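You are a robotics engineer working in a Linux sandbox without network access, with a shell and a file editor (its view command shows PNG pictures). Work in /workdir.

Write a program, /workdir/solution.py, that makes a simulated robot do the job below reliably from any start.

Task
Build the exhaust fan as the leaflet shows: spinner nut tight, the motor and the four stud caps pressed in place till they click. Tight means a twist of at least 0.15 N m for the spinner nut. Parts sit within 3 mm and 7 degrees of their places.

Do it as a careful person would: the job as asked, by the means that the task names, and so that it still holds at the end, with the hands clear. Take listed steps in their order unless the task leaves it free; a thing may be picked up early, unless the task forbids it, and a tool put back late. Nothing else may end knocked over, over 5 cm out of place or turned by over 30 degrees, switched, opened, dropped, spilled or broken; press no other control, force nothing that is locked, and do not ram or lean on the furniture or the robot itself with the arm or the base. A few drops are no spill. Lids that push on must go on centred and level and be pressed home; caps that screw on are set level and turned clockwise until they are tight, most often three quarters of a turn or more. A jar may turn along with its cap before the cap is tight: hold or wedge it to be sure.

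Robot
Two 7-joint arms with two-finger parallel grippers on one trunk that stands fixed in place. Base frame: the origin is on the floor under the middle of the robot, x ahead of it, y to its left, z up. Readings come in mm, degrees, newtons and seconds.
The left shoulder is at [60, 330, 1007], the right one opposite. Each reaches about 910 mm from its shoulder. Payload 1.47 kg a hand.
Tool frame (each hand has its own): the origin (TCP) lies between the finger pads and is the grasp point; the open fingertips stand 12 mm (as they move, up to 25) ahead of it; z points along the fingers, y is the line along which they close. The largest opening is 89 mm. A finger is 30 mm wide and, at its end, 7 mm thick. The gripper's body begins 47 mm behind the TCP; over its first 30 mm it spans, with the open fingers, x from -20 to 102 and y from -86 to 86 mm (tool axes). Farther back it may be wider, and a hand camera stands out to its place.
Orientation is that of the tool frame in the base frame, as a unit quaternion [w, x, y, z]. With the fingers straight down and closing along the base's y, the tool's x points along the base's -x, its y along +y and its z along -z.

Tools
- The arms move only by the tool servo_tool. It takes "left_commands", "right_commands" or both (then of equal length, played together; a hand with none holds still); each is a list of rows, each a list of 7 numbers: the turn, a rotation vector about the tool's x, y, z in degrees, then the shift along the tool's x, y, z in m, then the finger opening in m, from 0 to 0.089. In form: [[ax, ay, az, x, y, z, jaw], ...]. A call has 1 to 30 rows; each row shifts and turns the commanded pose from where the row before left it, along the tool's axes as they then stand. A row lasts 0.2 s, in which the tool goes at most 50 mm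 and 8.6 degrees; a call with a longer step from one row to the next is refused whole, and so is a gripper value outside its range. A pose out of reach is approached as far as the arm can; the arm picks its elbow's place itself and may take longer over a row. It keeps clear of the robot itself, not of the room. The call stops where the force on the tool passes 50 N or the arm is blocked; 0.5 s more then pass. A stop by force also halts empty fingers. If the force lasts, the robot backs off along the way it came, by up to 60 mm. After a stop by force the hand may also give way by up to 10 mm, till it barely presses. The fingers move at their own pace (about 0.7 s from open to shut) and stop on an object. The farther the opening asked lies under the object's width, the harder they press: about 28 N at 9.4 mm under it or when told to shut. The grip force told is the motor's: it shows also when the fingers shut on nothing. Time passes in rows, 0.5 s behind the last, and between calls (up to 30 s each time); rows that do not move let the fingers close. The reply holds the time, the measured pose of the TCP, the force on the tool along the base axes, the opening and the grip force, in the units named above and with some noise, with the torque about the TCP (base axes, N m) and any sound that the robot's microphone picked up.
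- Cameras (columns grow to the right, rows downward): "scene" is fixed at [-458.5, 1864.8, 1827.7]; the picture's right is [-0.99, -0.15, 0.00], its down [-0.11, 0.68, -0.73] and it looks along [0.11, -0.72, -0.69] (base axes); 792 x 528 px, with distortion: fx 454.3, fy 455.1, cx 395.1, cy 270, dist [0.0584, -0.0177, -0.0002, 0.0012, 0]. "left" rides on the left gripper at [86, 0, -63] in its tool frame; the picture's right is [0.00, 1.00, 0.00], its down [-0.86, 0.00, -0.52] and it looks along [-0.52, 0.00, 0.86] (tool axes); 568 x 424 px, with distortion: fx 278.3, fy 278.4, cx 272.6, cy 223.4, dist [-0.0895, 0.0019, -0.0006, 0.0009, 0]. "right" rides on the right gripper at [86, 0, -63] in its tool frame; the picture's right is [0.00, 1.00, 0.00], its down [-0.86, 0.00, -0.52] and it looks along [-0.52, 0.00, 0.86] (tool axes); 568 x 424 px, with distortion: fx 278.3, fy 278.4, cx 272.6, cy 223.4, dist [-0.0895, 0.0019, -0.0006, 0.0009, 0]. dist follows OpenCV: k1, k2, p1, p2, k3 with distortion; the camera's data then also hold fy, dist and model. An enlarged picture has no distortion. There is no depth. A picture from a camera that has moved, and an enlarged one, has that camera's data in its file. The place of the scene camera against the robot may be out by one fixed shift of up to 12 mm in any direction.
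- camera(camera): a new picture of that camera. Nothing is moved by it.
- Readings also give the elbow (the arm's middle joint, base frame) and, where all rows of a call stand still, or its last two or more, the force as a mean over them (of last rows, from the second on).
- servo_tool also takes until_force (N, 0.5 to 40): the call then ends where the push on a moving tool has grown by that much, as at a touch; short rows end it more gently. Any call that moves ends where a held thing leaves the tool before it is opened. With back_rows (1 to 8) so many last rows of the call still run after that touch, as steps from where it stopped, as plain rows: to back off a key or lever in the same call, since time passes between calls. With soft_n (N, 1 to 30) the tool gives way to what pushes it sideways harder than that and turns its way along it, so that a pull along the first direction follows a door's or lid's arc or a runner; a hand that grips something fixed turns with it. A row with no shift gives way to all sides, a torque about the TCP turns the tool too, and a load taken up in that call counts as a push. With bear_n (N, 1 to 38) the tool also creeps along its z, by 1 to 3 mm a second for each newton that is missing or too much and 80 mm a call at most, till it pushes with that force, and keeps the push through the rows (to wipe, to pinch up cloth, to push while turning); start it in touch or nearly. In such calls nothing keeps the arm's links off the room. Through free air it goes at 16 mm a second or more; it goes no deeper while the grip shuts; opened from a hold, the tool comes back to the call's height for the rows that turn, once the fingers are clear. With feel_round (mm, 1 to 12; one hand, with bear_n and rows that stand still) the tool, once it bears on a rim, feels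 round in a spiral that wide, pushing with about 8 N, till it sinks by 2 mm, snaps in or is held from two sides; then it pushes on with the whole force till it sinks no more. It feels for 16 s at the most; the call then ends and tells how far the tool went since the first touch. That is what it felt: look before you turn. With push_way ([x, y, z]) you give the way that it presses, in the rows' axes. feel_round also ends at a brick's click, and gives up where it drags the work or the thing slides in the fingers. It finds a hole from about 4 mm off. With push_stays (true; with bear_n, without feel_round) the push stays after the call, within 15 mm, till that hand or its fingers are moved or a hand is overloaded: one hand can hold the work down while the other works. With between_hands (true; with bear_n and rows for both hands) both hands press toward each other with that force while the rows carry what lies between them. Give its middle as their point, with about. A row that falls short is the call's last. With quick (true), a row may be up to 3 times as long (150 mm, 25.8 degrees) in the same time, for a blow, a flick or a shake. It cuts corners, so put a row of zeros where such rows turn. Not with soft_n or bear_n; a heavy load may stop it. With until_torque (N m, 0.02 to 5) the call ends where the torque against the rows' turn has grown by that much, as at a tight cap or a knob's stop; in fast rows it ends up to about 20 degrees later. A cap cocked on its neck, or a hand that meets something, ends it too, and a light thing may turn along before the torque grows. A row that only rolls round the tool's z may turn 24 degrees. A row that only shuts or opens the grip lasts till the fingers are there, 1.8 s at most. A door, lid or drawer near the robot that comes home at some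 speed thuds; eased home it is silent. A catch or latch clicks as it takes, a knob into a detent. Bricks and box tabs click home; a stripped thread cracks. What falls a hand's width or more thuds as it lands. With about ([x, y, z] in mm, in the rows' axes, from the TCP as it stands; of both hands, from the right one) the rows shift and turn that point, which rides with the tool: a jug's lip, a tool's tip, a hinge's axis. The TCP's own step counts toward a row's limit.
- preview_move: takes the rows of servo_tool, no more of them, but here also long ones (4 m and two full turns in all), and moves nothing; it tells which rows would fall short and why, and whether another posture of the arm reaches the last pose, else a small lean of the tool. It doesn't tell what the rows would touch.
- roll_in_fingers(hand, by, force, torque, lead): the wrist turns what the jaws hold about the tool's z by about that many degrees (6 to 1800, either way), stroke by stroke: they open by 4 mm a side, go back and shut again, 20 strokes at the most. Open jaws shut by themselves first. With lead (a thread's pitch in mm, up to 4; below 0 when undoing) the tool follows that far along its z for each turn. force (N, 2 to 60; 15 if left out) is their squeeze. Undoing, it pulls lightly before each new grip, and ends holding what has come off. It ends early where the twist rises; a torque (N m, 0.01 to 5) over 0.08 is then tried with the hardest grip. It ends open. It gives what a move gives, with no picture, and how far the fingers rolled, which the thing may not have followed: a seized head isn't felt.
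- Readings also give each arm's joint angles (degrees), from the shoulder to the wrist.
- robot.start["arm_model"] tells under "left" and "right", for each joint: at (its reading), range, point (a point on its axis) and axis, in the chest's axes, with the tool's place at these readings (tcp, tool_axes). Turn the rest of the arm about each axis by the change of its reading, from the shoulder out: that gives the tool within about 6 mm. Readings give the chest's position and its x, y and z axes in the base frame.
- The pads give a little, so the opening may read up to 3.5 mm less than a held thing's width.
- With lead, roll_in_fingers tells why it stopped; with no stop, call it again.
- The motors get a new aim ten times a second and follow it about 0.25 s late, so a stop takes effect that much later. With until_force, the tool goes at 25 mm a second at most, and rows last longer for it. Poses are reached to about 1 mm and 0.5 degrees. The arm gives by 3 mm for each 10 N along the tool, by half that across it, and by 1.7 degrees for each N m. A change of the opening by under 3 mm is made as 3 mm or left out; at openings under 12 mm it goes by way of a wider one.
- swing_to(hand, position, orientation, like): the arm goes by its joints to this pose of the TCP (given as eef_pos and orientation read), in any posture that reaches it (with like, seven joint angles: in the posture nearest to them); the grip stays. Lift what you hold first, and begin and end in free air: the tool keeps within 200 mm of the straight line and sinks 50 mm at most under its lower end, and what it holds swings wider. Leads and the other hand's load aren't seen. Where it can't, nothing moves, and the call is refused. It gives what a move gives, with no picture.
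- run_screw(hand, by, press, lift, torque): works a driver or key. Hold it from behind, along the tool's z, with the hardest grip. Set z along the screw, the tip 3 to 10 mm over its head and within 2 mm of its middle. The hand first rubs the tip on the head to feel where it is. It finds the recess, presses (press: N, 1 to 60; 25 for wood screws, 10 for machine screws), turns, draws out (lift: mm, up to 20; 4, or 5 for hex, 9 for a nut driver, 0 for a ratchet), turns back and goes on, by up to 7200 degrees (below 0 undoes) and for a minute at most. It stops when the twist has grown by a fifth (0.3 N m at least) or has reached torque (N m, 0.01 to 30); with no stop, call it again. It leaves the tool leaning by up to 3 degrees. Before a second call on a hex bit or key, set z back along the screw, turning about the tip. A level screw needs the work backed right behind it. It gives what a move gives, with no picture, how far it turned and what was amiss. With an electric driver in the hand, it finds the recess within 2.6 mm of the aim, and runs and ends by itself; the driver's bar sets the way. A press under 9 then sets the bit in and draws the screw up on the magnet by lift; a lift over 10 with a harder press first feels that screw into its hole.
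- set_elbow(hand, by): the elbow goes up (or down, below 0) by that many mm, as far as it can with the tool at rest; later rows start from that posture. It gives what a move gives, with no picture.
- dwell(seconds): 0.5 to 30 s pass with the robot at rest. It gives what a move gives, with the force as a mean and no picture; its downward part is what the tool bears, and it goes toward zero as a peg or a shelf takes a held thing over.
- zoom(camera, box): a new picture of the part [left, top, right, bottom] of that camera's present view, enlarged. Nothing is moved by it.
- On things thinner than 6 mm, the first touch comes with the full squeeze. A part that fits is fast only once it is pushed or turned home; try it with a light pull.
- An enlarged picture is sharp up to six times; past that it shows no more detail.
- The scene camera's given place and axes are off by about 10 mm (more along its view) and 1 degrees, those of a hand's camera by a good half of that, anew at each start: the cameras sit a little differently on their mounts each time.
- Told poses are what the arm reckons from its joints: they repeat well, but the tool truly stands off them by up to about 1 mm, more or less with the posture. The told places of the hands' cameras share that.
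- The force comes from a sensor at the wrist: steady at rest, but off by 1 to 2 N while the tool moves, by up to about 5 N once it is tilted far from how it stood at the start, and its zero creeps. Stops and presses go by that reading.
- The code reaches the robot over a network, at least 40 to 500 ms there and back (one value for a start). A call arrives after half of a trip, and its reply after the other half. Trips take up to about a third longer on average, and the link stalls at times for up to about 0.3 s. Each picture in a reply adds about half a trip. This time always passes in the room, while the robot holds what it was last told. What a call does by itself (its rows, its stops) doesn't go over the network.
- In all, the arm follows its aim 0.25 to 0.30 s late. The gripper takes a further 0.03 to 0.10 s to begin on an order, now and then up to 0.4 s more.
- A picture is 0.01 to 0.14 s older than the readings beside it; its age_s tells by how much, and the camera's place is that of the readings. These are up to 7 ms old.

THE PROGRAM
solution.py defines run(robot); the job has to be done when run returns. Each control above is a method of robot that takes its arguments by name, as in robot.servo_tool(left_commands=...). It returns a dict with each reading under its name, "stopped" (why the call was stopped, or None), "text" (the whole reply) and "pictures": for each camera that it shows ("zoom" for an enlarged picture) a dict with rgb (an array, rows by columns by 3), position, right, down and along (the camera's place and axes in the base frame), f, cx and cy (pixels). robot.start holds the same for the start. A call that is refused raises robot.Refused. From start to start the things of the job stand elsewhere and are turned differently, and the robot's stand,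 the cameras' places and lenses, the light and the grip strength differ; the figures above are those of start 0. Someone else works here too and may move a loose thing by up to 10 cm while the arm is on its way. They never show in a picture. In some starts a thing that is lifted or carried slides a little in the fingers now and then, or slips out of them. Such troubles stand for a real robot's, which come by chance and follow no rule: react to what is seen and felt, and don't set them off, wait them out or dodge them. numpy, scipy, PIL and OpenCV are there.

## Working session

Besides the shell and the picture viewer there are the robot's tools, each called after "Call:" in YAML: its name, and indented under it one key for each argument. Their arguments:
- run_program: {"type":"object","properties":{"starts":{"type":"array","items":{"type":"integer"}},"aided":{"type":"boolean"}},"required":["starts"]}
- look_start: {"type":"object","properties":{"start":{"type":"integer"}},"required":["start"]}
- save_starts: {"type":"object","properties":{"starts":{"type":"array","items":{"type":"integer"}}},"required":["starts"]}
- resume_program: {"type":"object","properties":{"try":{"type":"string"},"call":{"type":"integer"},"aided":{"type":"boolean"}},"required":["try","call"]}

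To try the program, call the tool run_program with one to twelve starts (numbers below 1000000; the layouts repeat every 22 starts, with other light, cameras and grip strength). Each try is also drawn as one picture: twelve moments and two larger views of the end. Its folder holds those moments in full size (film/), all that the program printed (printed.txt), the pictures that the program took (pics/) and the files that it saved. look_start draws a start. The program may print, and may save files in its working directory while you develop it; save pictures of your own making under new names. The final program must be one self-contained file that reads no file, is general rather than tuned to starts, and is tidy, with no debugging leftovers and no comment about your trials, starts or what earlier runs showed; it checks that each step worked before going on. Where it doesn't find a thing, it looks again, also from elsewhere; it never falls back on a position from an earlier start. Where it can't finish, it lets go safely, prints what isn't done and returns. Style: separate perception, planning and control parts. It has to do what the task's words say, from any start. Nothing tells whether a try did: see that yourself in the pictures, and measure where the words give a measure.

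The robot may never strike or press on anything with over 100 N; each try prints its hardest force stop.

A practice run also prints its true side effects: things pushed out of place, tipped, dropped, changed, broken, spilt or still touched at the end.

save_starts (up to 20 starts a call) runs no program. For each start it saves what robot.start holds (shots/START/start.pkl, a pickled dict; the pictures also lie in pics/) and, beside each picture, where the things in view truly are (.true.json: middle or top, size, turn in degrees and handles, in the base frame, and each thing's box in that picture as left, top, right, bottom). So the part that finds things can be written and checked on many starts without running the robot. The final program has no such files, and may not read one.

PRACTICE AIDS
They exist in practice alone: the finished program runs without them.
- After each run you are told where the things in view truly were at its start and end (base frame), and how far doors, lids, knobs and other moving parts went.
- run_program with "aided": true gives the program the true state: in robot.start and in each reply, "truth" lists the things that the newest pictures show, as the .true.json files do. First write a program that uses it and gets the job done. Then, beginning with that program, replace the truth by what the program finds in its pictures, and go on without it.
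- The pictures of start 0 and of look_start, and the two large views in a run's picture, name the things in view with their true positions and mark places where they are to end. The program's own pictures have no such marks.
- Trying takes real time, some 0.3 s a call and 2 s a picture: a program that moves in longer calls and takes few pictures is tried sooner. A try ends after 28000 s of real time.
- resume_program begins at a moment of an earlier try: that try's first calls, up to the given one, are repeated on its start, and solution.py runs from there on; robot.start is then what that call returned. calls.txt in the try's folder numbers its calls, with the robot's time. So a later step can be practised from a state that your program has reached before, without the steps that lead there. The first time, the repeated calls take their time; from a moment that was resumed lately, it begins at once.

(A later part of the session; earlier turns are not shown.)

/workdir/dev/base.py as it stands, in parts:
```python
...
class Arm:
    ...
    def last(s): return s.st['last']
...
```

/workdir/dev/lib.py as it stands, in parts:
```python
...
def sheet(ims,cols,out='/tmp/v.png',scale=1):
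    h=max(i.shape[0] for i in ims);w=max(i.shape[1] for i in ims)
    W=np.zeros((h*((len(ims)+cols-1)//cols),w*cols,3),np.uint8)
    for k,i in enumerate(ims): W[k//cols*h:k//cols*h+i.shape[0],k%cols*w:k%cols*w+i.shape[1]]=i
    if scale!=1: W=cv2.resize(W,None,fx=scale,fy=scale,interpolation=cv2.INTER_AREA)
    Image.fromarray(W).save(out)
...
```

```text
truly, at the end (base frame, mm): exhaust fan frame middle [722.0, 183.0, 762.0], turned -90.0 degrees; blade hub middle [793.0, -141.0, 755.0], turned -83.0 degrees; orange fan vane middle [591.0, -67.0, 753.0], turned -83.0 degrees; orange fan vane middle [603.0, -166.0, 753.0], turned -83.0 degrees; orange fan vane middle [653.0, -60.0, 753.0], turned -83.0 degrees; orange fan vane middle [664.0, -159.0, 753.0], turned -83.0 degrees; orange fan vane middle [715.0, -53.0, 753.0], turned -83.0 degrees; wire guard middle [747.0, 428.0, 776.0], turned -88.0 degrees; square motor middle [781.0, -36.0, 772.0], turned -83.0 degrees; spinner nut middle [725.0, -149.0, 753.0], turned -83.0 degrees; stud cap middle [612.0, 497.0, 751.0], turned -88.0 degrees; stud cap middle [614.0, 447.0, 751.0], turned -88.0 degrees; stud cap middle [616.0, 397.0, 751.0], turned -88.0 degrees; stud cap middle [618.0, 347.0, 751.0], turned -88.0 degrees; guard tray middle [715.0, 426.0, 746.0], turned -88.0 degrees; vane tray middle [696.0, -104.0, 747.0], turned -83.0 degrees
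left roll -164.770343680446 [  86.6  -43.9  -46.   117.2  -30.1   95.8 -133.5] [  87.   508.9 1243. ]
home       6.9 l [500.6, 330.5, 999.9] h0.0 t15.1 F [0.0, -0.5, 0.2] M [0.08, 0.01, 0.01] gap 88.9 0.1 
[ 40.6 -22.1 -36.9 133.5 -18.6  50.5  14.2] [  26.2  400.2 1293.9]
right roll -142.6265620035017 [-45.9 -31.4   5.3 111.4   2.8  99.9 139.1] [ -12.1 -248.9 1284. ]
home       14.5 r [500.3, -330.5, 999.2] h0.0 t15.3 F [-0.3, -0.1, -0.3] M [0.01, -0.03, 0.01] gap 88.9 0.1 
[-11.2 -18.   10.3 134.4   4.6  48.1  -3.5] [  20.9 -313.  1302. ]
over       16.0 l [649.1, 360.1, 951.9] h0.1 t31.1 F [-0.4, -0.8, 0.7] M [0.11, 0.0, 0.05] gap 88.9 0.1 
[ 43.6  10.7 -46.7 123.   24.2  19.9 -21.2] [ 151.   296.1 1288.2]
over       18.2 l [649.2, 100.3, 951.0] h0.1 t31.2 F [-0.5, 0.7, 0.2] M [-0.05, -0.06, -0.04] gap 88.9 0.1 
[ 70.5  22.9 -50.5 112.    9.1  24.6  19.6] [ 147.1  206.9 1264.1]
offset [ 1.41 -0.56 -0.01]
offset [ 1.41 -0.56  0.09]
over       26.3 r [659.3, -179.7, 952.4] h-0.1 t31.0 F [0.3, -0.2, 0.2] M [0.02, 0.04, 0.02] gap 88.9 0.1 
[ -2.8  13.2  18.5 115.2 -28.4  24.5  37.3] [ 176.1 -319.  1281. ]
offset [-0.69 -0.86  0.11]
offset [-0.69 -0.86  0.11]

start 5: the program ran to its end; ended at 40 s after 24 calls; force stops 0; side effects: none; picture: runs/010_start5/film.png
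truly, at the start (base frame, mm): exhaust fan frame middle [713.0, 62.0, 762.0], turned -94.0 degrees; blade hub middle [790.0, -261.0, 755.0], turned -96.0 degrees; orange fan vane middle [611.0, -144.0, 753.0], turned -96.0 degrees; orange fan vane middle [600.0, -243.0, 753.0], turned -96.0 degrees; orange fan vane middle [672.0, -151.0, 753.0], turned -96.0 degrees; orange fan vane middle [661.0, -250.0, 753.0], turned -96.0 degrees; orange fan vane middle [734.0, -157.0, 753.0], turned -96.0 degrees; wire guard middle [729.0, 328.0, 776.0], turned -99.0 degrees; square motor middle [802.0, -155.0, 772.0], turned -96.0 degrees; spinner nut middle [723.0, -253.0, 753.0], turned -96.0 degrees; stud cap middle [611.0, 423.0, 751.0], turned -99.0 degrees; stud cap middle [603.0, 374.0, 751.0], turned -99.0 degrees; stud cap middle [595.0, 325.0, 751.0], turned -99.0 degrees; stud cap middle [587.0, 275.0, 751.0], turned -99.0 degrees
truly, at the end (base frame, mm): exhaust fan frame middle [713.0, 62.0, 762.0], turned -94.0 degrees; blade hub middle [790.0, -261.0, 755.0], turned -96.0 degrees; orange fan vane middle [611.0, -144.0, 753.0], turned -96.0 degrees; orange fan vane middle [600.0, -243.0, 753.0], turned -96.0 degrees; orange fan vane middle [672.0, -151.0, 753.0], turned -96.0 degrees; orange fan vane middle [661.0, -250.0, 753.0], turned -96.0 degrees; orange fan vane middle [734.0, -157.0, 753.0], turned -96.0 degrees; wire guard middle [729.0, 328.0, 776.0], turned -99.0 degrees; square motor middle [802.0, -155.0, 772.0], turned -96.0 degrees; spinner nut middle [723.0, -253.0, 753.0], turned -96.0 degrees; stud cap middle [611.0, 423.0, 751.0], turned -99.0 degrees; stud cap middle [603.0, 374.0, 751.0], turned -99.0 degrees; stud cap middle [595.0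, 325.0, 751.0], turned -99.0 degrees; stud cap middle [587.0, 275.0, 751.0], turned -99.0 degrees; guard tray middle [698.0, 333.0, 746.0], turned -99.0 degrees; vane tray middle [704.0, -203.0, 747.0], turned -96.0 degrees
left roll -145.17285050133023 [  60.5  -19.8  -21.2  116.8   -7.1   81.9 -138.5] [  49.8  385.9 1299. ]
home       7.8 l [500.4, 329.8, 999.5] h0.1 t15.2 F [0.1, 0.1, 0.2] M [0.0, 0.02, 0.0] gap 88.9 0.1 
[ 18.8 -18.5 -17.3 134.1  -7.9  48.6   6.2] [  22.   359.  1300.9]
right roll 163.61317737547768 [  77.   -37.6  -43.4  121.3  -24.9   88.2 -138.7] [  61.9 -482.8 1262.1]
home       15.1 r [499.6, -330.4, 1000.4] h0.1 t15.1 F [0.4, 0.4, 0.2] M [-0.05, 0.06, -0.01] gap 88.9 0.0 
[ 33.3 -20.7 -30.4 133.8 -14.9  49.9  11.3] [  24.  -386.  1297.1]
over       16.9 l [648.6, 360.2, 951.6] h-0.1 t30.7 F [0.2, -0.4, -0.1] M [0.08, 0.01, 0.03] gap 88.9 0.1 
[ 17.6   7.7 -20.6 123.5  12.3  19.  -12.8] [ 149.9  321.  1291. ]
over       20.3 l [649.5, 100.5, 951.2] h0.1 t31.1 F [0.2, -0.3, 0.1] M [0.06, 0.02, 0.02] gap 88.9 0.2 
[ 45.5  16.8 -23.6 111.5 -14.   25.1  35.7] [ 166.9  252.  1274.1]
offset [ 0.87  1.69 -0.02]
offset [ 0.97  1.59 -0.02]
over       32.0 r [659.2, -180.9, 950.7] h-0.3 t30.9 F [0.3, -0.3, -0.2] M [0.01, 0.01, 0.03] gap 88.9 0.1 
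[ 42.2  14.  -28.2 116.6  -5.5  21.4  21.3] [ 162.  -271.  1279.9]
offset [ 0.76 -1.21 -0.01]
offset [ 0.77 -1.1   0.09]

start 6: the program ran to its end; ended at 40 s after 24 calls; force stops 0; side effects: none; picture: runs/010_start6/film.png
truly, at the start (base frame, mm): exhaust fan frame middle [745.0, 182.0, 762.0], turned -94.0 degrees; blade hub middle [791.0, -157.0, 755.0], turned -94.0 degrees; orange fan vane middle [607.0, -47.0, 753.0], turned -94.0 degrees; orange fan vane middle [600.0, -147.0, 753.0], turned -94.0 degrees; orange fan vane middle [669.0, -52.0, 753.0], turned -94.0 degrees; orange fan vane middle [662.0, -151.0, 753.0], turned -94.0 degrees; orange fan vane middle [731.0, -56.0, 753.0], turned -94.0 degrees; wire guard middle [729.0, 428.0, 776.0], turned -92.0 degrees; square motor middle [799.0, -52.0, 772.0], turned -94.0 degrees; spinner nut middle [724.0, -152.0, 753.0], turned -94.0 degrees; stud cap middle [600.0, 507.0, 751.0], turned -92.0 degrees; stud cap middle [598.0, 457.0, 751.0], turned -92.0 degrees; stud cap middle [597.0, 407.0, 751.0], turned -92.0 degrees; stud cap middle [595.0, 357.0, 751.0], turned -92.0 degrees; guard tray middle [697.0, 429.0, 746.0], turned -92.0 degrees
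truly, at the end (base frame, mm): exhaust fan frame middle [745.0, 182.0, 762.0], turned -94.0 degrees; blade hub middle [791.0, -157.0, 755.0], turned -94.0 degrees; orange fan vane middle [607.0, -47.0, 753.0], turned -94.0 degrees; orange fan vane middle [600.0, -147.0, 753.0], turned -94.0 degrees; orange fan vane middle [669.0, -52.0, 753.0], turned -94.0 degrees; orange fan vane middle [662.0, -151.0, 753.0], turned -94.0 degrees; orange fan vane middle [731.0, -56.0, 753.0], turned -94.0 degrees; wire guard middle [729.0, 428.0, 776.0], turned -92.0 degrees; square motor middle [799.0, -52.0, 772.0], turned -94.0 degrees; spinner nut middle [724.0, -152.0, 753.0], turned -94.0 degrees; stud cap middle [600.0, 507.0, 751.0], turned -92.0 degrees; stud cap middle [598.0, 457.0, 751.0], turned -92.0 degrees; stud cap middle [597.0, 407.0, 751.0], turned -92.0 degrees; stud cap middle [595.0, 357.0, 751.0], turned -92.0 degrees; guard tray middle [697.0, 429.0, 746.0], turned -92.0 degrees; vane tray middle [703.0, -103.0, 747.0], turned -94.0 degrees
left roll -169.3778965001352 [  78.5  -19.4  -60.4  119.   -17.7   71.7 -154.7] [  90.   411.  1291.9]
home       7.2 l [500.3, 330.1, 1000.6] h0.0 t14.9 F [0.2, -0.4, -1.0] M [0.05, -0.01, 0.02] gap 88.8 0.1 
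[ 29.8 -19.8 -27.3 133.6 -12.7  49.7   9.7] [  24.   378.  1297.9]
right roll 145.91289324483728 [  60.7  -20.9  -21.4  116.2   -7.5   83.4 -138.6] [  48. -390. 1298.]
home       15.1 r [500.5, -330.6, 999.4] h-0.3 t14.9 F [-0.8, -0.3, 0.3] M [0.03, -0.09, 0.02] gap 88.8 0.1 
[ 19.1 -18.3 -17.6 133.9  -8.   48.9   6.3] [  23.  -360.  1301.1]
over       16.9 l [648.7, 361.2, 950.6] h-0.2 t31.1 F [-0.1, -1.0, -1.6] M [0.13, -0.14, 0.08] gap 88.8 0.1 
[ 28.8   8.6 -31.9 123.7  17.2  18.6 -16.5] [ 150.9  311.9 1290.1]
over       20.3 l [650.3, 100.7, 951.8] h0.0 t31.2 F [0.0, -1.2, -1.6] M [0.15, -0.13, 0.1] gap 88.8 0.1 
[ 57.3  19.1 -36.3 111.5  -4.2  24.4  28.7] [ 160.   233.  1270.1]
offset [-1.08  0.78 -0.41]
offset [-1.08  0.89 -0.41]
over       31.1 r [658.3, -179.1, 951.6] h0.2 t31.2 F [-0.7, -1.3, 1.6] M [0.16, 0.02, 0.11] gap 88.8 0.1 
[ 25.5  12.5 -10.9 116.4 -15.8  22.   28.5] [ 167.  -289.9 1282. ]
offset [ 0.71  0.14 -0.01]
offset [0.71 0.02 0.09]

start 7: the program ran to its end; ended at 41 s after 24 calls; force stops 0; side effects: none; picture: runs/010_start7/film.png
truly, at the start (base frame, mm): exhaust fan frame middle [719.0, 60.0, 762.0], turned -89.0 degrees; blade hub middle [804.0, -251.0, 755.0], turned -95.0 degrees; orange fan vane middle [621.0, -138.0, 753.0], turned -95.0 degrees; orange fan vane middle [613.0, -238.0, 753.0], turned -95.0 degrees; orange fan vane middle [683.0, -144.0, 753.0], turned -95.0 degrees; orange fan vane middle [674.0, -243.0, 753.0], turned -95.0 degrees; orange fan vane middle [745.0, -149.0, 753.0], turned -95.0 degrees; wire guard middle [736.0, 343.0, 776.0], turned -83.0 degrees; square motor middle [813.0, -145.0, 772.0], turned -95.0 degrees; spinner nut middle [736.0, -245.0, 753.0], turned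 -95.0 degrees; stud cap middle [596.0, 402.0, 751.0], turned -83.0 degrees; stud cap middle [602.0, 353.0, 751.0], turned -83.0 degrees; stud cap middle [608.0, 303.0, 751.0], turned -83.0 degrees; stud cap middle [614.0, 253.0, 751.0], turned -83.0 degrees; guard tray middle [704.0, 339.0, 746.0], turned -83.0 degrees
truly, at the end (base frame, mm): exhaust fan frame middle [719.0, 60.0, 762.0], turned -89.0 degrees; blade hub middle [804.0, -251.0, 755.0], turned -95.0 degrees; orange fan vane middle [621.0, -138.0, 753.0], turned -95.0 degrees; orange fan vane middle [613.0, -238.0, 753.0], turned -95.0 degrees; orange fan vane middle [683.0, -144.0, 753.0], turned -95.0 degrees; orange fan vane middle [674.0, -243.0, 753.0], turned -95.0 degrees; orange fan vane middle [745.0, -149.0, 753.0], turned -95.0 degrees; wire guard middle [736.0, 343.0, 776.0], turned -83.0 degrees; square motor middle [813.0, -145.0, 772.0], turned -95.0 degrees; spinner nut middle [736.0, -245.0, 753.0], turned -95.0 degrees; stud cap middle [596.0, 402.0, 751.0], turned -83.0 degrees; stud cap middle [602.0, 353.0, 751.0], turned -83.0 degrees; stud cap middle [608.0, 303.0, 751.0], turned -83.0 degrees; stud cap middle [614.0, 253.0, 751.0], turned -83.0 degrees; guard tray middle [704.0, 339.0, 746.0], turned -83.0 degrees; vane tray middle [716.0, -195.0, 747.0], turned -95.0 degrees
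left roll -156.7715134392277 [  39.5  -15.3  -14.4  120.8   -3.9   74.1 -153.3] [  46.  358. 1303.]
home       7.6 l [500.6, 330.4, 999.9] h0.1 t15.1 F [-0.1, 0.3, -0.1] M [-0.04, -0.04, -0.01] gap 88.9 0.1 
[  6.1 -17.5  -5.7 134.   -2.6  48.4   2. ] [  22.1  339.1 1301.9]
right roll -134.07662139149335 [-42.5 -35.6  -2.3 128.4  -1.4  87.2 135.8] [ -36.  -244.9 1276.1]
home       16.5 r [500.8, -330.1, 1000.0] h0.1 t14.9 F [-0.3, -0.3, 0.1] M [0.06, -0.05, 0.01] gap 88.9 0.0 
[ -7.6 -17.5   6.9 133.9   3.3  48.6  -2.7] [  23.2 -319.  1301.9]
over       18.1 l [648.9, 359.3, 951.3] h-0.2 t30.7 F [-0.2, 0.1, -0.3] M [-0.02, -0.07, -0.01] gap 88.9 0.0 
[  4.8   7.4  -7.8 123.6   8.1  18.6  -9.7] [ 148.9  330.  1291. ]
over       21.4 l [649.7, 101.1, 950.6] h-0.0 t31.3 F [0.1, 0.1, -0.5] M [-0.02, -0.03, -0.01] gap 88.9 0.1 
[ 30.5  16.   -8.  110.7 -23.3  26.3  41.9] [ 176.2  270.1 1274. ]
offset [-1.53  0.54 -0.06]
offset [-1.53  0.53 -0.06]
over       32.1 r [659.3, -179.9, 950.5] h-0.1 t31.2 F [-0.1, -0.6, -0.3] M [0.09, -0.04, 0.04] gap 88.9 0.1 
[ 1.000e-01  1.300e+01  1.530e+01  1.157e+02 -2.730e+01  2.350e+01
  3.650e+01] [ 174.8 -316.1 1281.2]
offset [1.3  1.32 0.11]
offset [1.31 1.32 0.1 ]

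start 8: the program ran to its end; ended at 34 s after 24 calls; force stops 0; side effects: none; picture: runs/010_start8/film.png
truly, at the start (base frame, mm): exhaust fan frame middle [710.0, 152.0, 762.0], turned -87.0 degrees; blade hub middle [808.0, -148.0, 755.0], turned -93.0 degrees; orange fan vane middle [621.0, -41.0, 753.0], turned -93.0 degrees; orange fan vane middle [616.0, -141.0, 753.0], turned -93.0 degrees; orange fan vane middle [683.0, -45.0, 753.0], turned -93.0 degrees; orange fan vane middle [678.0, -145.0, 753.0], turned -93.0 degrees; orange fan vane middle [745.0, -48.0, 753.0], turned -93.0 degrees; wire guard middle [746.0, 437.0, 776.0], turned -85.0 degrees; square motor middle [813.0, -42.0, 772.0], turned -93.0 degrees; spinner nut middle [740.0, -145.0, 753.0], turned -93.0 degrees; stud cap middle [608.0, 499.0, 751.0], turned -85.0 degrees; stud cap middle [613.0, 449.0, 751.0], turned -85.0 degrees; stud cap middle [617.0, 399.0, 751.0], turned -85.0 degrees; stud cap middle [622.0, 349.0, 751.0], turned -85.0 degrees; vane tray middle [718.0, -95.0, 747.0], turned -93.0 degrees
truly, at the end (base frame, mm): exhaust fan frame middle [710.0, 152.0, 762.0], turned -87.0 degrees; blade hub middle [808.0, -148.0, 755.0], turned -93.0 degrees; orange fan vane middle [621.0, -41.0, 753.0], turned -93.0 degrees; orange fan vane middle [616.0, -141.0, 753.0], turned -93.0 degrees; orange fan vane middle [683.0, -45.0, 753.0], turned -93.0 degrees; orange fan vane middle [678.0, -145.0, 753.0], turned -93.0 degrees; orange fan vane middle [745.0, -48.0, 753.0], turned -93.0 degrees; wire guard middle [746.0, 437.0, 776.0], turned -85.0 degrees; square motor middle [813.0, -42.0, 772.0], turned -93.0 degrees; spinner nut middle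 [740.0, -145.0, 753.0], turned -93.0 degrees; stud cap middle [608.0, 499.0, 751.0], turned -85.0 degrees; stud cap middle [613.0, 449.0, 751.0], turned -85.0 degrees; stud cap middle [617.0, 399.0, 751.0], turned -85.0 degrees; stud cap middle [622.0, 349.0, 751.0], turned -85.0 degrees; guard tray middle [715.0, 434.0, 746.0], turned -85.0 degrees; vane tray middle [718.0, -95.0, 747.0], turned -93.0 degrees
left roll -161.93985037935306 [  36.8  -22.   -14.8  116.6   -5.5   84.8 -156.5] [  18.   378.2 1298. ]
home       7.0 l [499.9, 330.3, 1000.0] h-0.1 t15.1 F [-0.1, 0.1, -0.1] M [0.02, -0.01, -0.01] gap 88.8 0.1 
[  5.7 -17.8  -5.2 134.2  -2.7  48.4   2. ] [  20.9  339.1 1302.2]
right roll 151.70606719557458 [  42.7   -8.   -13.3  113.5   -1.9   74.2 -150. ] [  76.  -332.  1303.8]
home       14.5 r [499.5, -329.7, 1000.0] h-0.0 t15.1 F [-0.2, 0.2, 0.3] M [-0.03, -0.01, -0.01] gap 88.8 0.1 
[  6.2 -17.7  -5.6 134.2  -2.8  48.5   2.2] [  21.2 -339.  1301.9]
over       16.0 l [648.7, 360.1, 951.6] h-0.0 t31.0 F [-0.2, 0.1, 0.3] M [0.03, 0.0, 0.02] gap 88.8 0.0 
[  4.6   7.2  -7.6 123.9   7.8  18.1  -9.5] [ 149.1  330.  1291.1]
over       18.9 l [650.4, 101.1, 952.3] h-0.0 t31.1 F [0.1, 0.1, 0.3] M [0.03, 0.02, 0.02] gap 88.8 0.1 
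[ 29.8  15.5  -7.  111.  -22.7  26.5  41.5] [ 174.8  272.1 1275.1]
offset [1.5  1.43 0.08]
offset [ 1.5   1.43 -0.02]
over       28.2 r [659.8, -179.6, 952.9] h0.2 t30.9 F [0.1, -0.5, 0.9] M [0.05, 0.07, 0.02] gap 88.8 0.1 
[ 13.   12.5   1.9 115.6 -20.   23.   31.1] [ 170.8 -301.9 1281.9]
offset [ 0.58 -1.83 -0.05]
offset [ 0.58 -1.83 -0.05]

start 9: the program ran to its end; ended at 36 s after 24 calls; force stops 0; side effects: none; picture: runs/010_start9/film.png
truly, at the start (base frame, mm): exhaust fan frame middle [730.0, 132.0, 762.0], turned -88.0 degrees; blade hub middle [782.0, -193.0, 755.0], turned -90.0 degrees; orange fan vane middle [590.0, -96.0, 753.0], turned -90.0 degrees; orange fan vane middle [590.0, -196.0, 753.0], turned -90.0 degrees; orange fan vane middle [652.0, -96.0, 753.0], turned -90.0 degrees; orange fan vane middle [652.0, -196.0, 753.0], turned -90.0 degrees; orange fan vane middle [714.0, -96.0, 753.0], turned -90.0 degrees; wire guard middle [742.0, 381.0, 776.0], turned -86.0 degrees; square motor middle [782.0, -87.0, 772.0], turned -90.0 degrees; spinner nut middle [714.0, -193.0, 753.0], turned -90.0 degrees; stud cap middle [605.0, 446.0, 751.0], turned -86.0 degrees; stud cap middle [609.0, 396.0, 751.0], turned -86.0 degrees; stud cap middle [612.0, 346.0, 751.0], turned -86.0 degrees; stud cap middle [616.0, 296.0, 751.0], turned -86.0 degrees; guard tray middle [710.0, 378.0, 746.0], turned -86.0 degrees; vane tray middle [690.0, -145.0, 747.0], turned -90.0 degrees
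truly, at the end (base frame, mm): exhaust fan frame middle [730.0, 132.0, 762.0], turned -88.0 degrees; blade hub middle [782.0, -193.0, 755.0], turned -90.0 degrees; orange fan vane middle [590.0, -96.0, 753.0], turned -90.0 degrees; orange fan vane middle [590.0, -196.0, 753.0], turned -90.0 degrees; orange fan vane middle [652.0, -96.0, 753.0], turned -90.0 degrees; orange fan vane middle [652.0, -196.0, 753.0], turned -90.0 degrees; orange fan vane middle [714.0, -96.0, 753.0], turned -90.0 degrees; wire guard middle [742.0, 381.0, 776.0], turned -86.0 degrees; square motor middle [782.0, -87.0, 772.0], turned -90.0 degrees; spinner nut middle [714.0, -193.0, 753.0], turned -90.0 degrees; stud cap middle [605.0, 446.0, 751.0], turned -86.0 degrees; stud cap middle [609.0, 396.0, 751.0], turned -86.0 degrees; stud cap middle [612.0, 346.0, 751.0], turned -86.0 degrees; stud cap middle [616.0, 296.0, 751.0], turned -86.0 degrees; guard tray middle [710.0, 378.0, 746.0], turned -86.0 degrees; vane tray middle [690.0, -145.0, 747.0], turned -90.0 degrees
left roll -171.31968211835863 [  79.3  -21.   -62.9  121.1  -19.9   69.9 -155. ] [  91.  420. 1289.]
home       6.8 l [500.6, 331.1, 1000.2] h0.2 t14.8 F [-0.1, 0.0, 0.0] M [-0.01, -0.01, 0.0] gap 88.9 0.1 
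[ 30.4 -19.7 -27.9 133.4 -13.1  49.9  10.1] [  24.9  379.1 1299. ]
right roll 157.31922048494948 [  82.2  -25.6  -50.2  123.3  -20.2   74.7 -139.6] [  87.1 -430.8 1286.1]
home       14.2 r [500.6, -329.6, 1000.2] h-0.1 t14.9 F [0.1, -0.3, -0.1] M [0.06, -0.02, 0.02] gap 88.9 0.0 
[ 32.5 -20.2 -29.8 133.5 -13.9  49.9  10.7] [  25.  -382.9 1298. ]
over       15.8 l [648.9, 359.0, 951.5] h-0.1 t31.1 F [0.1, 0.2, 0.1] M [-0.02, 0.0, -0.01] gap 88.9 0.1 
[ 29.6   8.6 -32.5 123.6  17.2  18.8 -16.3] [ 150.   311.  1290.3]
over       18.3 l [648.5, 100.4, 951.6] h0.0 t31.2 F [0.1, 0.6, 0.2] M [-0.06, 0.03, -0.03] gap 88.9 0.1 
[ 57.9  18.7 -36.7 112.   -4.7  24.3  29.3] [ 158.   233.1 1271. ]
offset [ 1.24  1.35 -0.12]
offset [ 1.14  1.34 -0.12]
over       27.8 r [658.6, -180.7, 951.5] h0.2 t30.9 F [0.4, -0.8, -0.1] M [0.15, -0.03, 0.07] gap 88.9 0.1 
[ 37.9  13.3 -23.7 116.6  -8.6  21.6  23. ] [ 163.1 -276.1 1281. ]
offset [ 0.76 -1.29  0.2 ]
offset [ 0.76 -1.29  0.2 ]

start 10: the program ran to its end; ended at 39 s after 24 calls; force stops 0; side effects: none; picture: runs/010_start10/film.png
truly, at the start (base frame, mm): exhaust fan frame middle [746.0, 90.0, 762.0], turned -91.0 degrees; blade hub middle [774.0, -278.0, 755.0], turned -106.0 degrees; orange fan vane middle [616.0, -132.0, 753.0], turned -106.0 degrees; orange fan vane middle [589.0, -229.0, 753.0], turned -106.0 degrees; orange fan vane middle [676.0, -149.0, 753.0], turned -106.0 degrees; orange fan vane middle [648.0, -245.0, 753.0], turned -106.0 degrees; orange fan vane middle [735.0, -166.0, 753.0], turned -106.0 degrees; wire guard middle [738.0, 331.0, 776.0], turned -93.0 degrees; square motor middle [803.0, -176.0, 772.0], turned -106.0 degrees; spinner nut middle [709.0, -259.0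, 753.0], turned -106.0 degrees; stud cap middle [609.0, 412.0, 751.0], turned -93.0 degrees; stud cap middle [607.0, 362.0, 751.0], turned -93.0 degrees; stud cap middle [605.0, 312.0, 751.0], turned -93.0 degrees; stud cap middle [602.0, 262.0, 751.0], turned -93.0 degrees; vane tray middle [699.0, -206.0, 747.0], turned -106.0 degrees
truly, at the end (base frame, mm): exhaust fan frame middle [746.0, 90.0, 762.0], turned -91.0 degrees; blade hub middle [774.0, -278.0, 755.0], turned -106.0 degrees; orange fan vane middle [616.0, -132.0, 753.0], turned -106.0 degrees; orange fan vane middle [589.0, -229.0, 753.0], turned -106.0 degrees; orange fan vane middle [676.0, -149.0, 753.0], turned -106.0 degrees; orange fan vane middle [648.0, -245.0, 753.0], turned -106.0 degrees; orange fan vane middle [735.0, -166.0, 753.0], turned -106.0 degrees; wire guard middle [738.0, 331.0, 776.0], turned -93.0 degrees; square motor middle [803.0, -176.0, 772.0], turned -106.0 degrees; spinner nut middle [709.0, -259.0, 753.0], turned -106.0 degrees; stud cap middle [609.0, 412.0, 751.0], turned -93.0 degrees; stud cap middle [607.0, 362.0, 751.0], turned -93.0 degrees; stud cap middle [605.0, 312.0, 751.0], turned -93.0 degrees; stud cap middle [602.0, 262.0, 751.0], turned -93.0 degrees; guard tray middle [706.0, 332.0, 746.0], turned -93.0 degrees; vane tray middle [699.0, -206.0, 747.0], turned -106.0 degrees
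left roll -158.6931197728765 [  38.7  -18.1  -14.7  119.    -4.6   78.6 -154.4] [  35.   367.1 1301.2]
home       7.3 l [499.4, 330.1, 999.4] h0.3 t14.9 F [-0.2, 0.1, 0.0] M [0.0, -0.02, 0.0] gap 88.7 0.1 
[  6.1 -17.7  -5.6 134.2  -2.6  48.6   2.3] [  21.   339.1 1301.8]
right roll 158.5982903057311 [  82.   -28.8  -47.2  116.4  -20.8   84.4 -139.3] [  82.8 -443.7 1281. ]
home       14.6 r [500.0, -330.6, 1000.0] h-0.0 t15.1 F [0.3, -0.1, 0.1] M [0.01, 0.05, 0.01] gap 88.7 0.0 
[ 32.7 -20.4 -29.9 133.7 -14.6  49.8  11.2] [  24.1 -383.9 1297. ]
over       16.2 l [649.9, 359.9, 952.8] h-0.1 t31.0 F [0.1, -0.6, 0.4] M [0.06, 0.02, 0.03] gap 88.7 0.0 
[  4.8   7.3  -7.7 123.6   7.3  18.3  -9.1] [ 148.9  330.  1290.8]
over       18.7 l [648.4, 100.4, 951.0] h0.1 t31.2 F [0.4, 0.1, 0.1] M [-0.01, 0.06, 0.0] gap 88.7 0.1 
[ 30.1  15.9  -7.3 110.7 -23.2  26.6  41.9] [ 175.9  270.9 1275. ]
offset [-1.48  0.83 -0.21]
offset [-1.48  0.82 -0.21]
over       30.0 r [659.7, -180.0, 953.3] h-0.3 t31.0 F [0.3, 0.1, 0.5] M [-0.01, 0.08, 0.0] gap 88.7 0.0 
[ 38.3  13.4 -24.1 116.3  -7.9  21.7  23.1] [ 163.1 -276.  1281.1]
offset [ 1.36  0.85 -0.01]
offset [ 1.35  0.75 -0.  ]

start 14: the program ran to its end; ended at 45 s after 24 calls; force stops 0; side effects: none; picture: runs/010_start14/film.png
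truly, at the start (base frame, mm): exhaust fan frame middle [740.0, 126.0, 762.0], turned -95.0 degrees; blade hub middle [801.0, -198.0, 755.0], turned -90.0 degrees; orange fan vane middle [608.0, -103.0, 753.0], turned -90.0 degrees; orange fan vane middle [609.0, -203.0, 753.0], turned -90.0 degrees; orange fan vane middle [670.0, -102.0, 753.0], turned -90.0 degrees; orange fan vane middle [671.0, -202.0, 753.0], turned -90.0 degrees; orange fan vane middle [732.0, -102.0, 753.0], turned -90.0 degrees; wire guard middle [725.0, 386.0, 776.0], turned -88.0 degrees; square motor middle [800.0, -92.0, 772.0], turned -90.0 degrees; spinner nut middle [733.0, -199.0, 753.0], turned -90.0 degrees; stud cap middle [591.0, 457.0, 751.0], turned -88.0 degrees; stud cap middle [593.0, 407.0, 751.0], turned -88.0 degrees; stud cap middle [594.0, 357.0, 751.0], turned -88.0 degrees; stud cap middle [596.0, 307.0, 751.0], turned -88.0 degrees; vane tray middle [708.0, -151.0, 747.0], turned -90.0 degrees; guard tray middle [693.0, 385.0, 746.0], turned -88.0 degrees
truly, at the end (base frame, mm): exhaust fan frame middle [740.0, 126.0, 762.0], turned -95.0 degrees; blade hub middle [801.0, -198.0, 755.0], turned -90.0 degrees; orange fan vane middle [608.0, -103.0, 753.0], turned -90.0 degrees; orange fan vane middle [609.0, -203.0, 753.0], turned -90.0 degrees; orange fan vane middle [670.0, -102.0, 753.0], turned -90.0 degrees; orange fan vane middle [671.0, -202.0, 753.0], turned -90.0 degrees; orange fan vane middle [732.0, -102.0, 753.0], turned -90.0 degrees; wire guard middle [725.0, 386.0, 776.0], turned -88.0 degrees; square motor middle [800.0, -92.0, 772.0], turned -90.0 degrees; spinner nut middle [733.0, -199.0, 753.0], turned -90.0 degrees; stud cap middle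 [591.0, 457.0, 751.0], turned -88.0 degrees; stud cap middle [593.0, 407.0, 751.0], turned -88.0 degrees; stud cap middle [594.0, 357.0, 751.0], turned -88.0 degrees; stud cap middle [596.0, 307.0, 751.0], turned -88.0 degrees; guard tray middle [693.0, 385.0, 746.0], turned -88.0 degrees; vane tray middle [708.0, -151.0, 747.0], turned -90.0 degrees
left roll -161.69261478436817 [  37.7  -22.4  -16.3  126.2   -6.3   75.4 -155.8] [  17.9  381.1 1297.1]
home       7.4 l [500.3, 330.0, 1000.8] h0.1 t15.2 F [-0.4, -0.3, 0.3] M [0.04, -0.05, 0.02] gap 88.9 0.0 
[  6.6 -17.8  -6.1 134.1  -2.7  48.4   2.2] [  21.1  340.1 1301.9]
right roll 165.39579806270967 [ -67.6   26.1   93.8  111.4  -27.4   72.5 -144.6] [ 155.9 -426.  1271.9]
home       15.2 r [500.9, -330.6, 999.8] h-0.2 t14.8 F [-0.2, -0.2, 0.2] M [0.02, 0.0, 0.02] gap 88.9 0.0 
[-140.9   21.5  144.4  133.2  -17.4   50.7   13.5] [  27.  -396.1 1295.2]
over       17.0 l [649.1, 359.9, 951.6] h-0.1 t30.9 F [-0.4, -0.3, -0.3] M [0.04, -0.07, 0.03] gap 88.9 0.0 
[  5.8   7.3  -8.7 123.8   7.4  18.2  -9.1] [ 148.9  329.  1291. ]
over       20.7 l [648.7, 101.4, 951.5] h0.0 t31.6 F [-0.4, -0.2, -0.2] M [0.04, -0.07, 0.03] gap 88.9 0.1 
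[ 30.6  15.2  -8.1 111.9 -23.4  25.8  42. ] [ 173.   272.  1275.9]
offset [ 1.6  -0.02  0.09]
offset [ 1.6  -0.01  0.09]
over       34.6 r [658.4, -180.9, 952.4] h0.0 t31.0 F [0.2, -0.2, 0.3] M [0.03, 0.06, 0.04] gap 88.9 0.1 
[-134.3  -14.1  148.3  116.8   -2.9   21.2   19.1] [ 159.9 -267.1 1280. ]
offset [-0.5  -1.02  0.32]
offset [-0.51 -1.02  0.22]

start 18: the program ran to its end; ended at 41 s after 24 calls; force stops 0; side effects: none; picture: runs/010_start18/film.png
truly, at the start (base frame, mm): exhaust fan frame middle [721.0, 50.0, 762.0], turned -86.0 degrees; blade hub middle [795.0, -240.0, 755.0], turned -85.0 degrees; orange fan vane middle [596.0, -160.0, 753.0], turned -85.0 degrees; orange fan vane middle [604.0, -260.0, 753.0], turned -85.0 degrees; orange fan vane middle [658.0, -155.0, 753.0], turned -85.0 degrees; orange fan vane middle [666.0, -255.0, 753.0], turned -85.0 degrees; orange fan vane middle [719.0, -150.0, 753.0], turned -85.0 degrees; wire guard middle [740.0, 329.0, 776.0], turned -98.0 degrees; square motor middle [786.0, -135.0, 772.0], turned -85.0 degrees; spinner nut middle [727.0, -246.0, 753.0], turned -85.0 degrees; stud cap middle [620.0, 423.0, 751.0], turned -98.0 degrees; stud cap middle [613.0, 373.0, 751.0], turned -98.0 degrees; stud cap middle [606.0, 324.0, 751.0], turned -98.0 degrees; stud cap middle [599.0, 274.0, 751.0], turned -98.0 degrees; vane tray middle [699.0, -200.0, 747.0], turned -85.0 degrees; guard tray middle [709.0, 334.0, 746.0], turned -98.0 degrees
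truly, at the end (base frame, mm): exhaust fan frame middle [721.0, 50.0, 762.0], turned -86.0 degrees; blade hub middle [795.0, -240.0, 755.0], turned -85.0 degrees; orange fan vane middle [596.0, -160.0, 753.0], turned -85.0 degrees; orange fan vane middle [604.0, -260.0, 753.0], turned -85.0 degrees; orange fan vane middle [658.0, -155.0, 753.0], turned -85.0 degrees; orange fan vane middle [666.0, -255.0, 753.0], turned -85.0 degrees; orange fan vane middle [719.0, -150.0, 753.0], turned -85.0 degrees; wire guard middle [740.0, 329.0, 776.0], turned -98.0 degrees; square motor middle [786.0, -135.0, 772.0], turned -85.0 degrees; spinner nut middle [727.0, -246.0, 753.0], turned -85.0 degrees; stud cap middle [620.0, 423.0, 751.0], turned -98.0 degrees; stud cap middle [613.0, 373.0, 751.0], turned -98.0 degrees; stud cap middle [606.0, 324.0, 751.0], turned -98.0 degrees; stud cap middle [599.0, 274.0, 751.0], turned -98.0 degrees; guard tray middle [709.0, 334.0, 746.0], turned -98.0 degrees; vane tray middle [699.0, -200.0, 747.0], turned -85.0 degrees
left roll -151.13879228298185 [  26.7   -5.9    2.1  119.8    0.2   66.1 -151.3] [  78.9  318.  1304. ]
home       7.9 l [500.5, 330.8, 1000.5] h0.3 t15.1 F [0.2, -0.3, 0.4] M [0.05, 0.04, 0.01] gap 88.8 0.0 
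[ -2.6 -17.5   2.4 133.9   0.7  48.6  -0.4] [  22.2  326.  1302. ]
right roll 180.32495111139323 [ 109.8  -40.   -86.4   98.3  -40.    85.9 -152.1] [ 171.9 -487.1 1233. ]
home       15.4 r [500.2, -329.5, 999.7] h0.2 t14.7 F [0.1, -0.1, 0.0] M [0.0, 0.01, 0.0] gap 88.8 0.2 
[ 41.7 -22.1 -37.7 133.2 -18.8  51.1  14.3] [  27.9 -401.8 1294. ]
over       17.2 l [649.4, 359.0, 951.1] h-0.2 t30.9 F [0.8, -0.6, 0.8] M [0.07, 0.12, 0.04] gap 88.8 0.1 
[ -3.5   7.3   0.6 123.7   5.4  18.3  -7.7] [ 149.   335.2 1291.2]
over       20.2 l [648.5, 100.5, 951.6] h0.1 t31.5 F [0.2, 0.0, 0.3] M [0.01, 0.05, -0.02] gap 88.8 0.2 
[ 23.4  15.7  -0.2 110.6 -27.4  27.   44.8] [ 178.8  278.9 1274.9]
offset [-0.93  1.27 -0.08]
offset [-0.93  1.27 -0.08]
over       31.9 r [659.8, -180.7, 952.3] h-0.2 t31.1 F [0.0, 0.1, 0.3] M [-0.02, 0.0, -0.03] gap 88.8 0.1 
[ 46.7  14.5 -32.9 116.6  -1.9  21.2  18.6] [ 159.7 -265.1 1279.9]
offset [ 1.74 -0.08  0.18]
offset [ 1.74 -0.18  0.18]
```

```bash
cd /workdir; cat > dev/t1.py <<'E'
from lib import *
S=[1,2,3,4,5,6,7,8,9,10,14,18]
def pics(s):
    L=pickle.load(open(f'/workdir/runs/010_start{s}/rec.pkl','rb')); out=[];last=None
    for n,kw,r in L:
        if n=='zoom': out.append((kw['camera'],r['pictures']['zoom'],last[kw['camera']+'_finger_gap']))
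        else: last=r
    return out
if __name__=='__main__':
    ims=[]
    for s in S:
        P=pics(s); ims+=[P[0][1]['rgb'],P[1][1]['rgb'],P[4][1]['rgb']]
    print([(p['f'],p['cx'],p['cy'],p['rgb'].shape) for _,p,_ in P])
    sheet(ims,6,scale=.56)
E
cd dev; python3 t1.py
```

```text
[(206.0, 265.0, 226.8, (421, 568, 3)), (206.0, 265.0, 226.8, (421, 568, 3)), (375.1, 284.2, 115.7, (421, 568, 3)), (619.9, 284.9, -10.5, (421, 568, 3)), (206.0, 265.0, 226.8, (421, 568, 3)), (375.1, 284.2, 115.7, (421, 568, 3)), (619.9, 284.9, -10.5, (421, 568, 3))]
```

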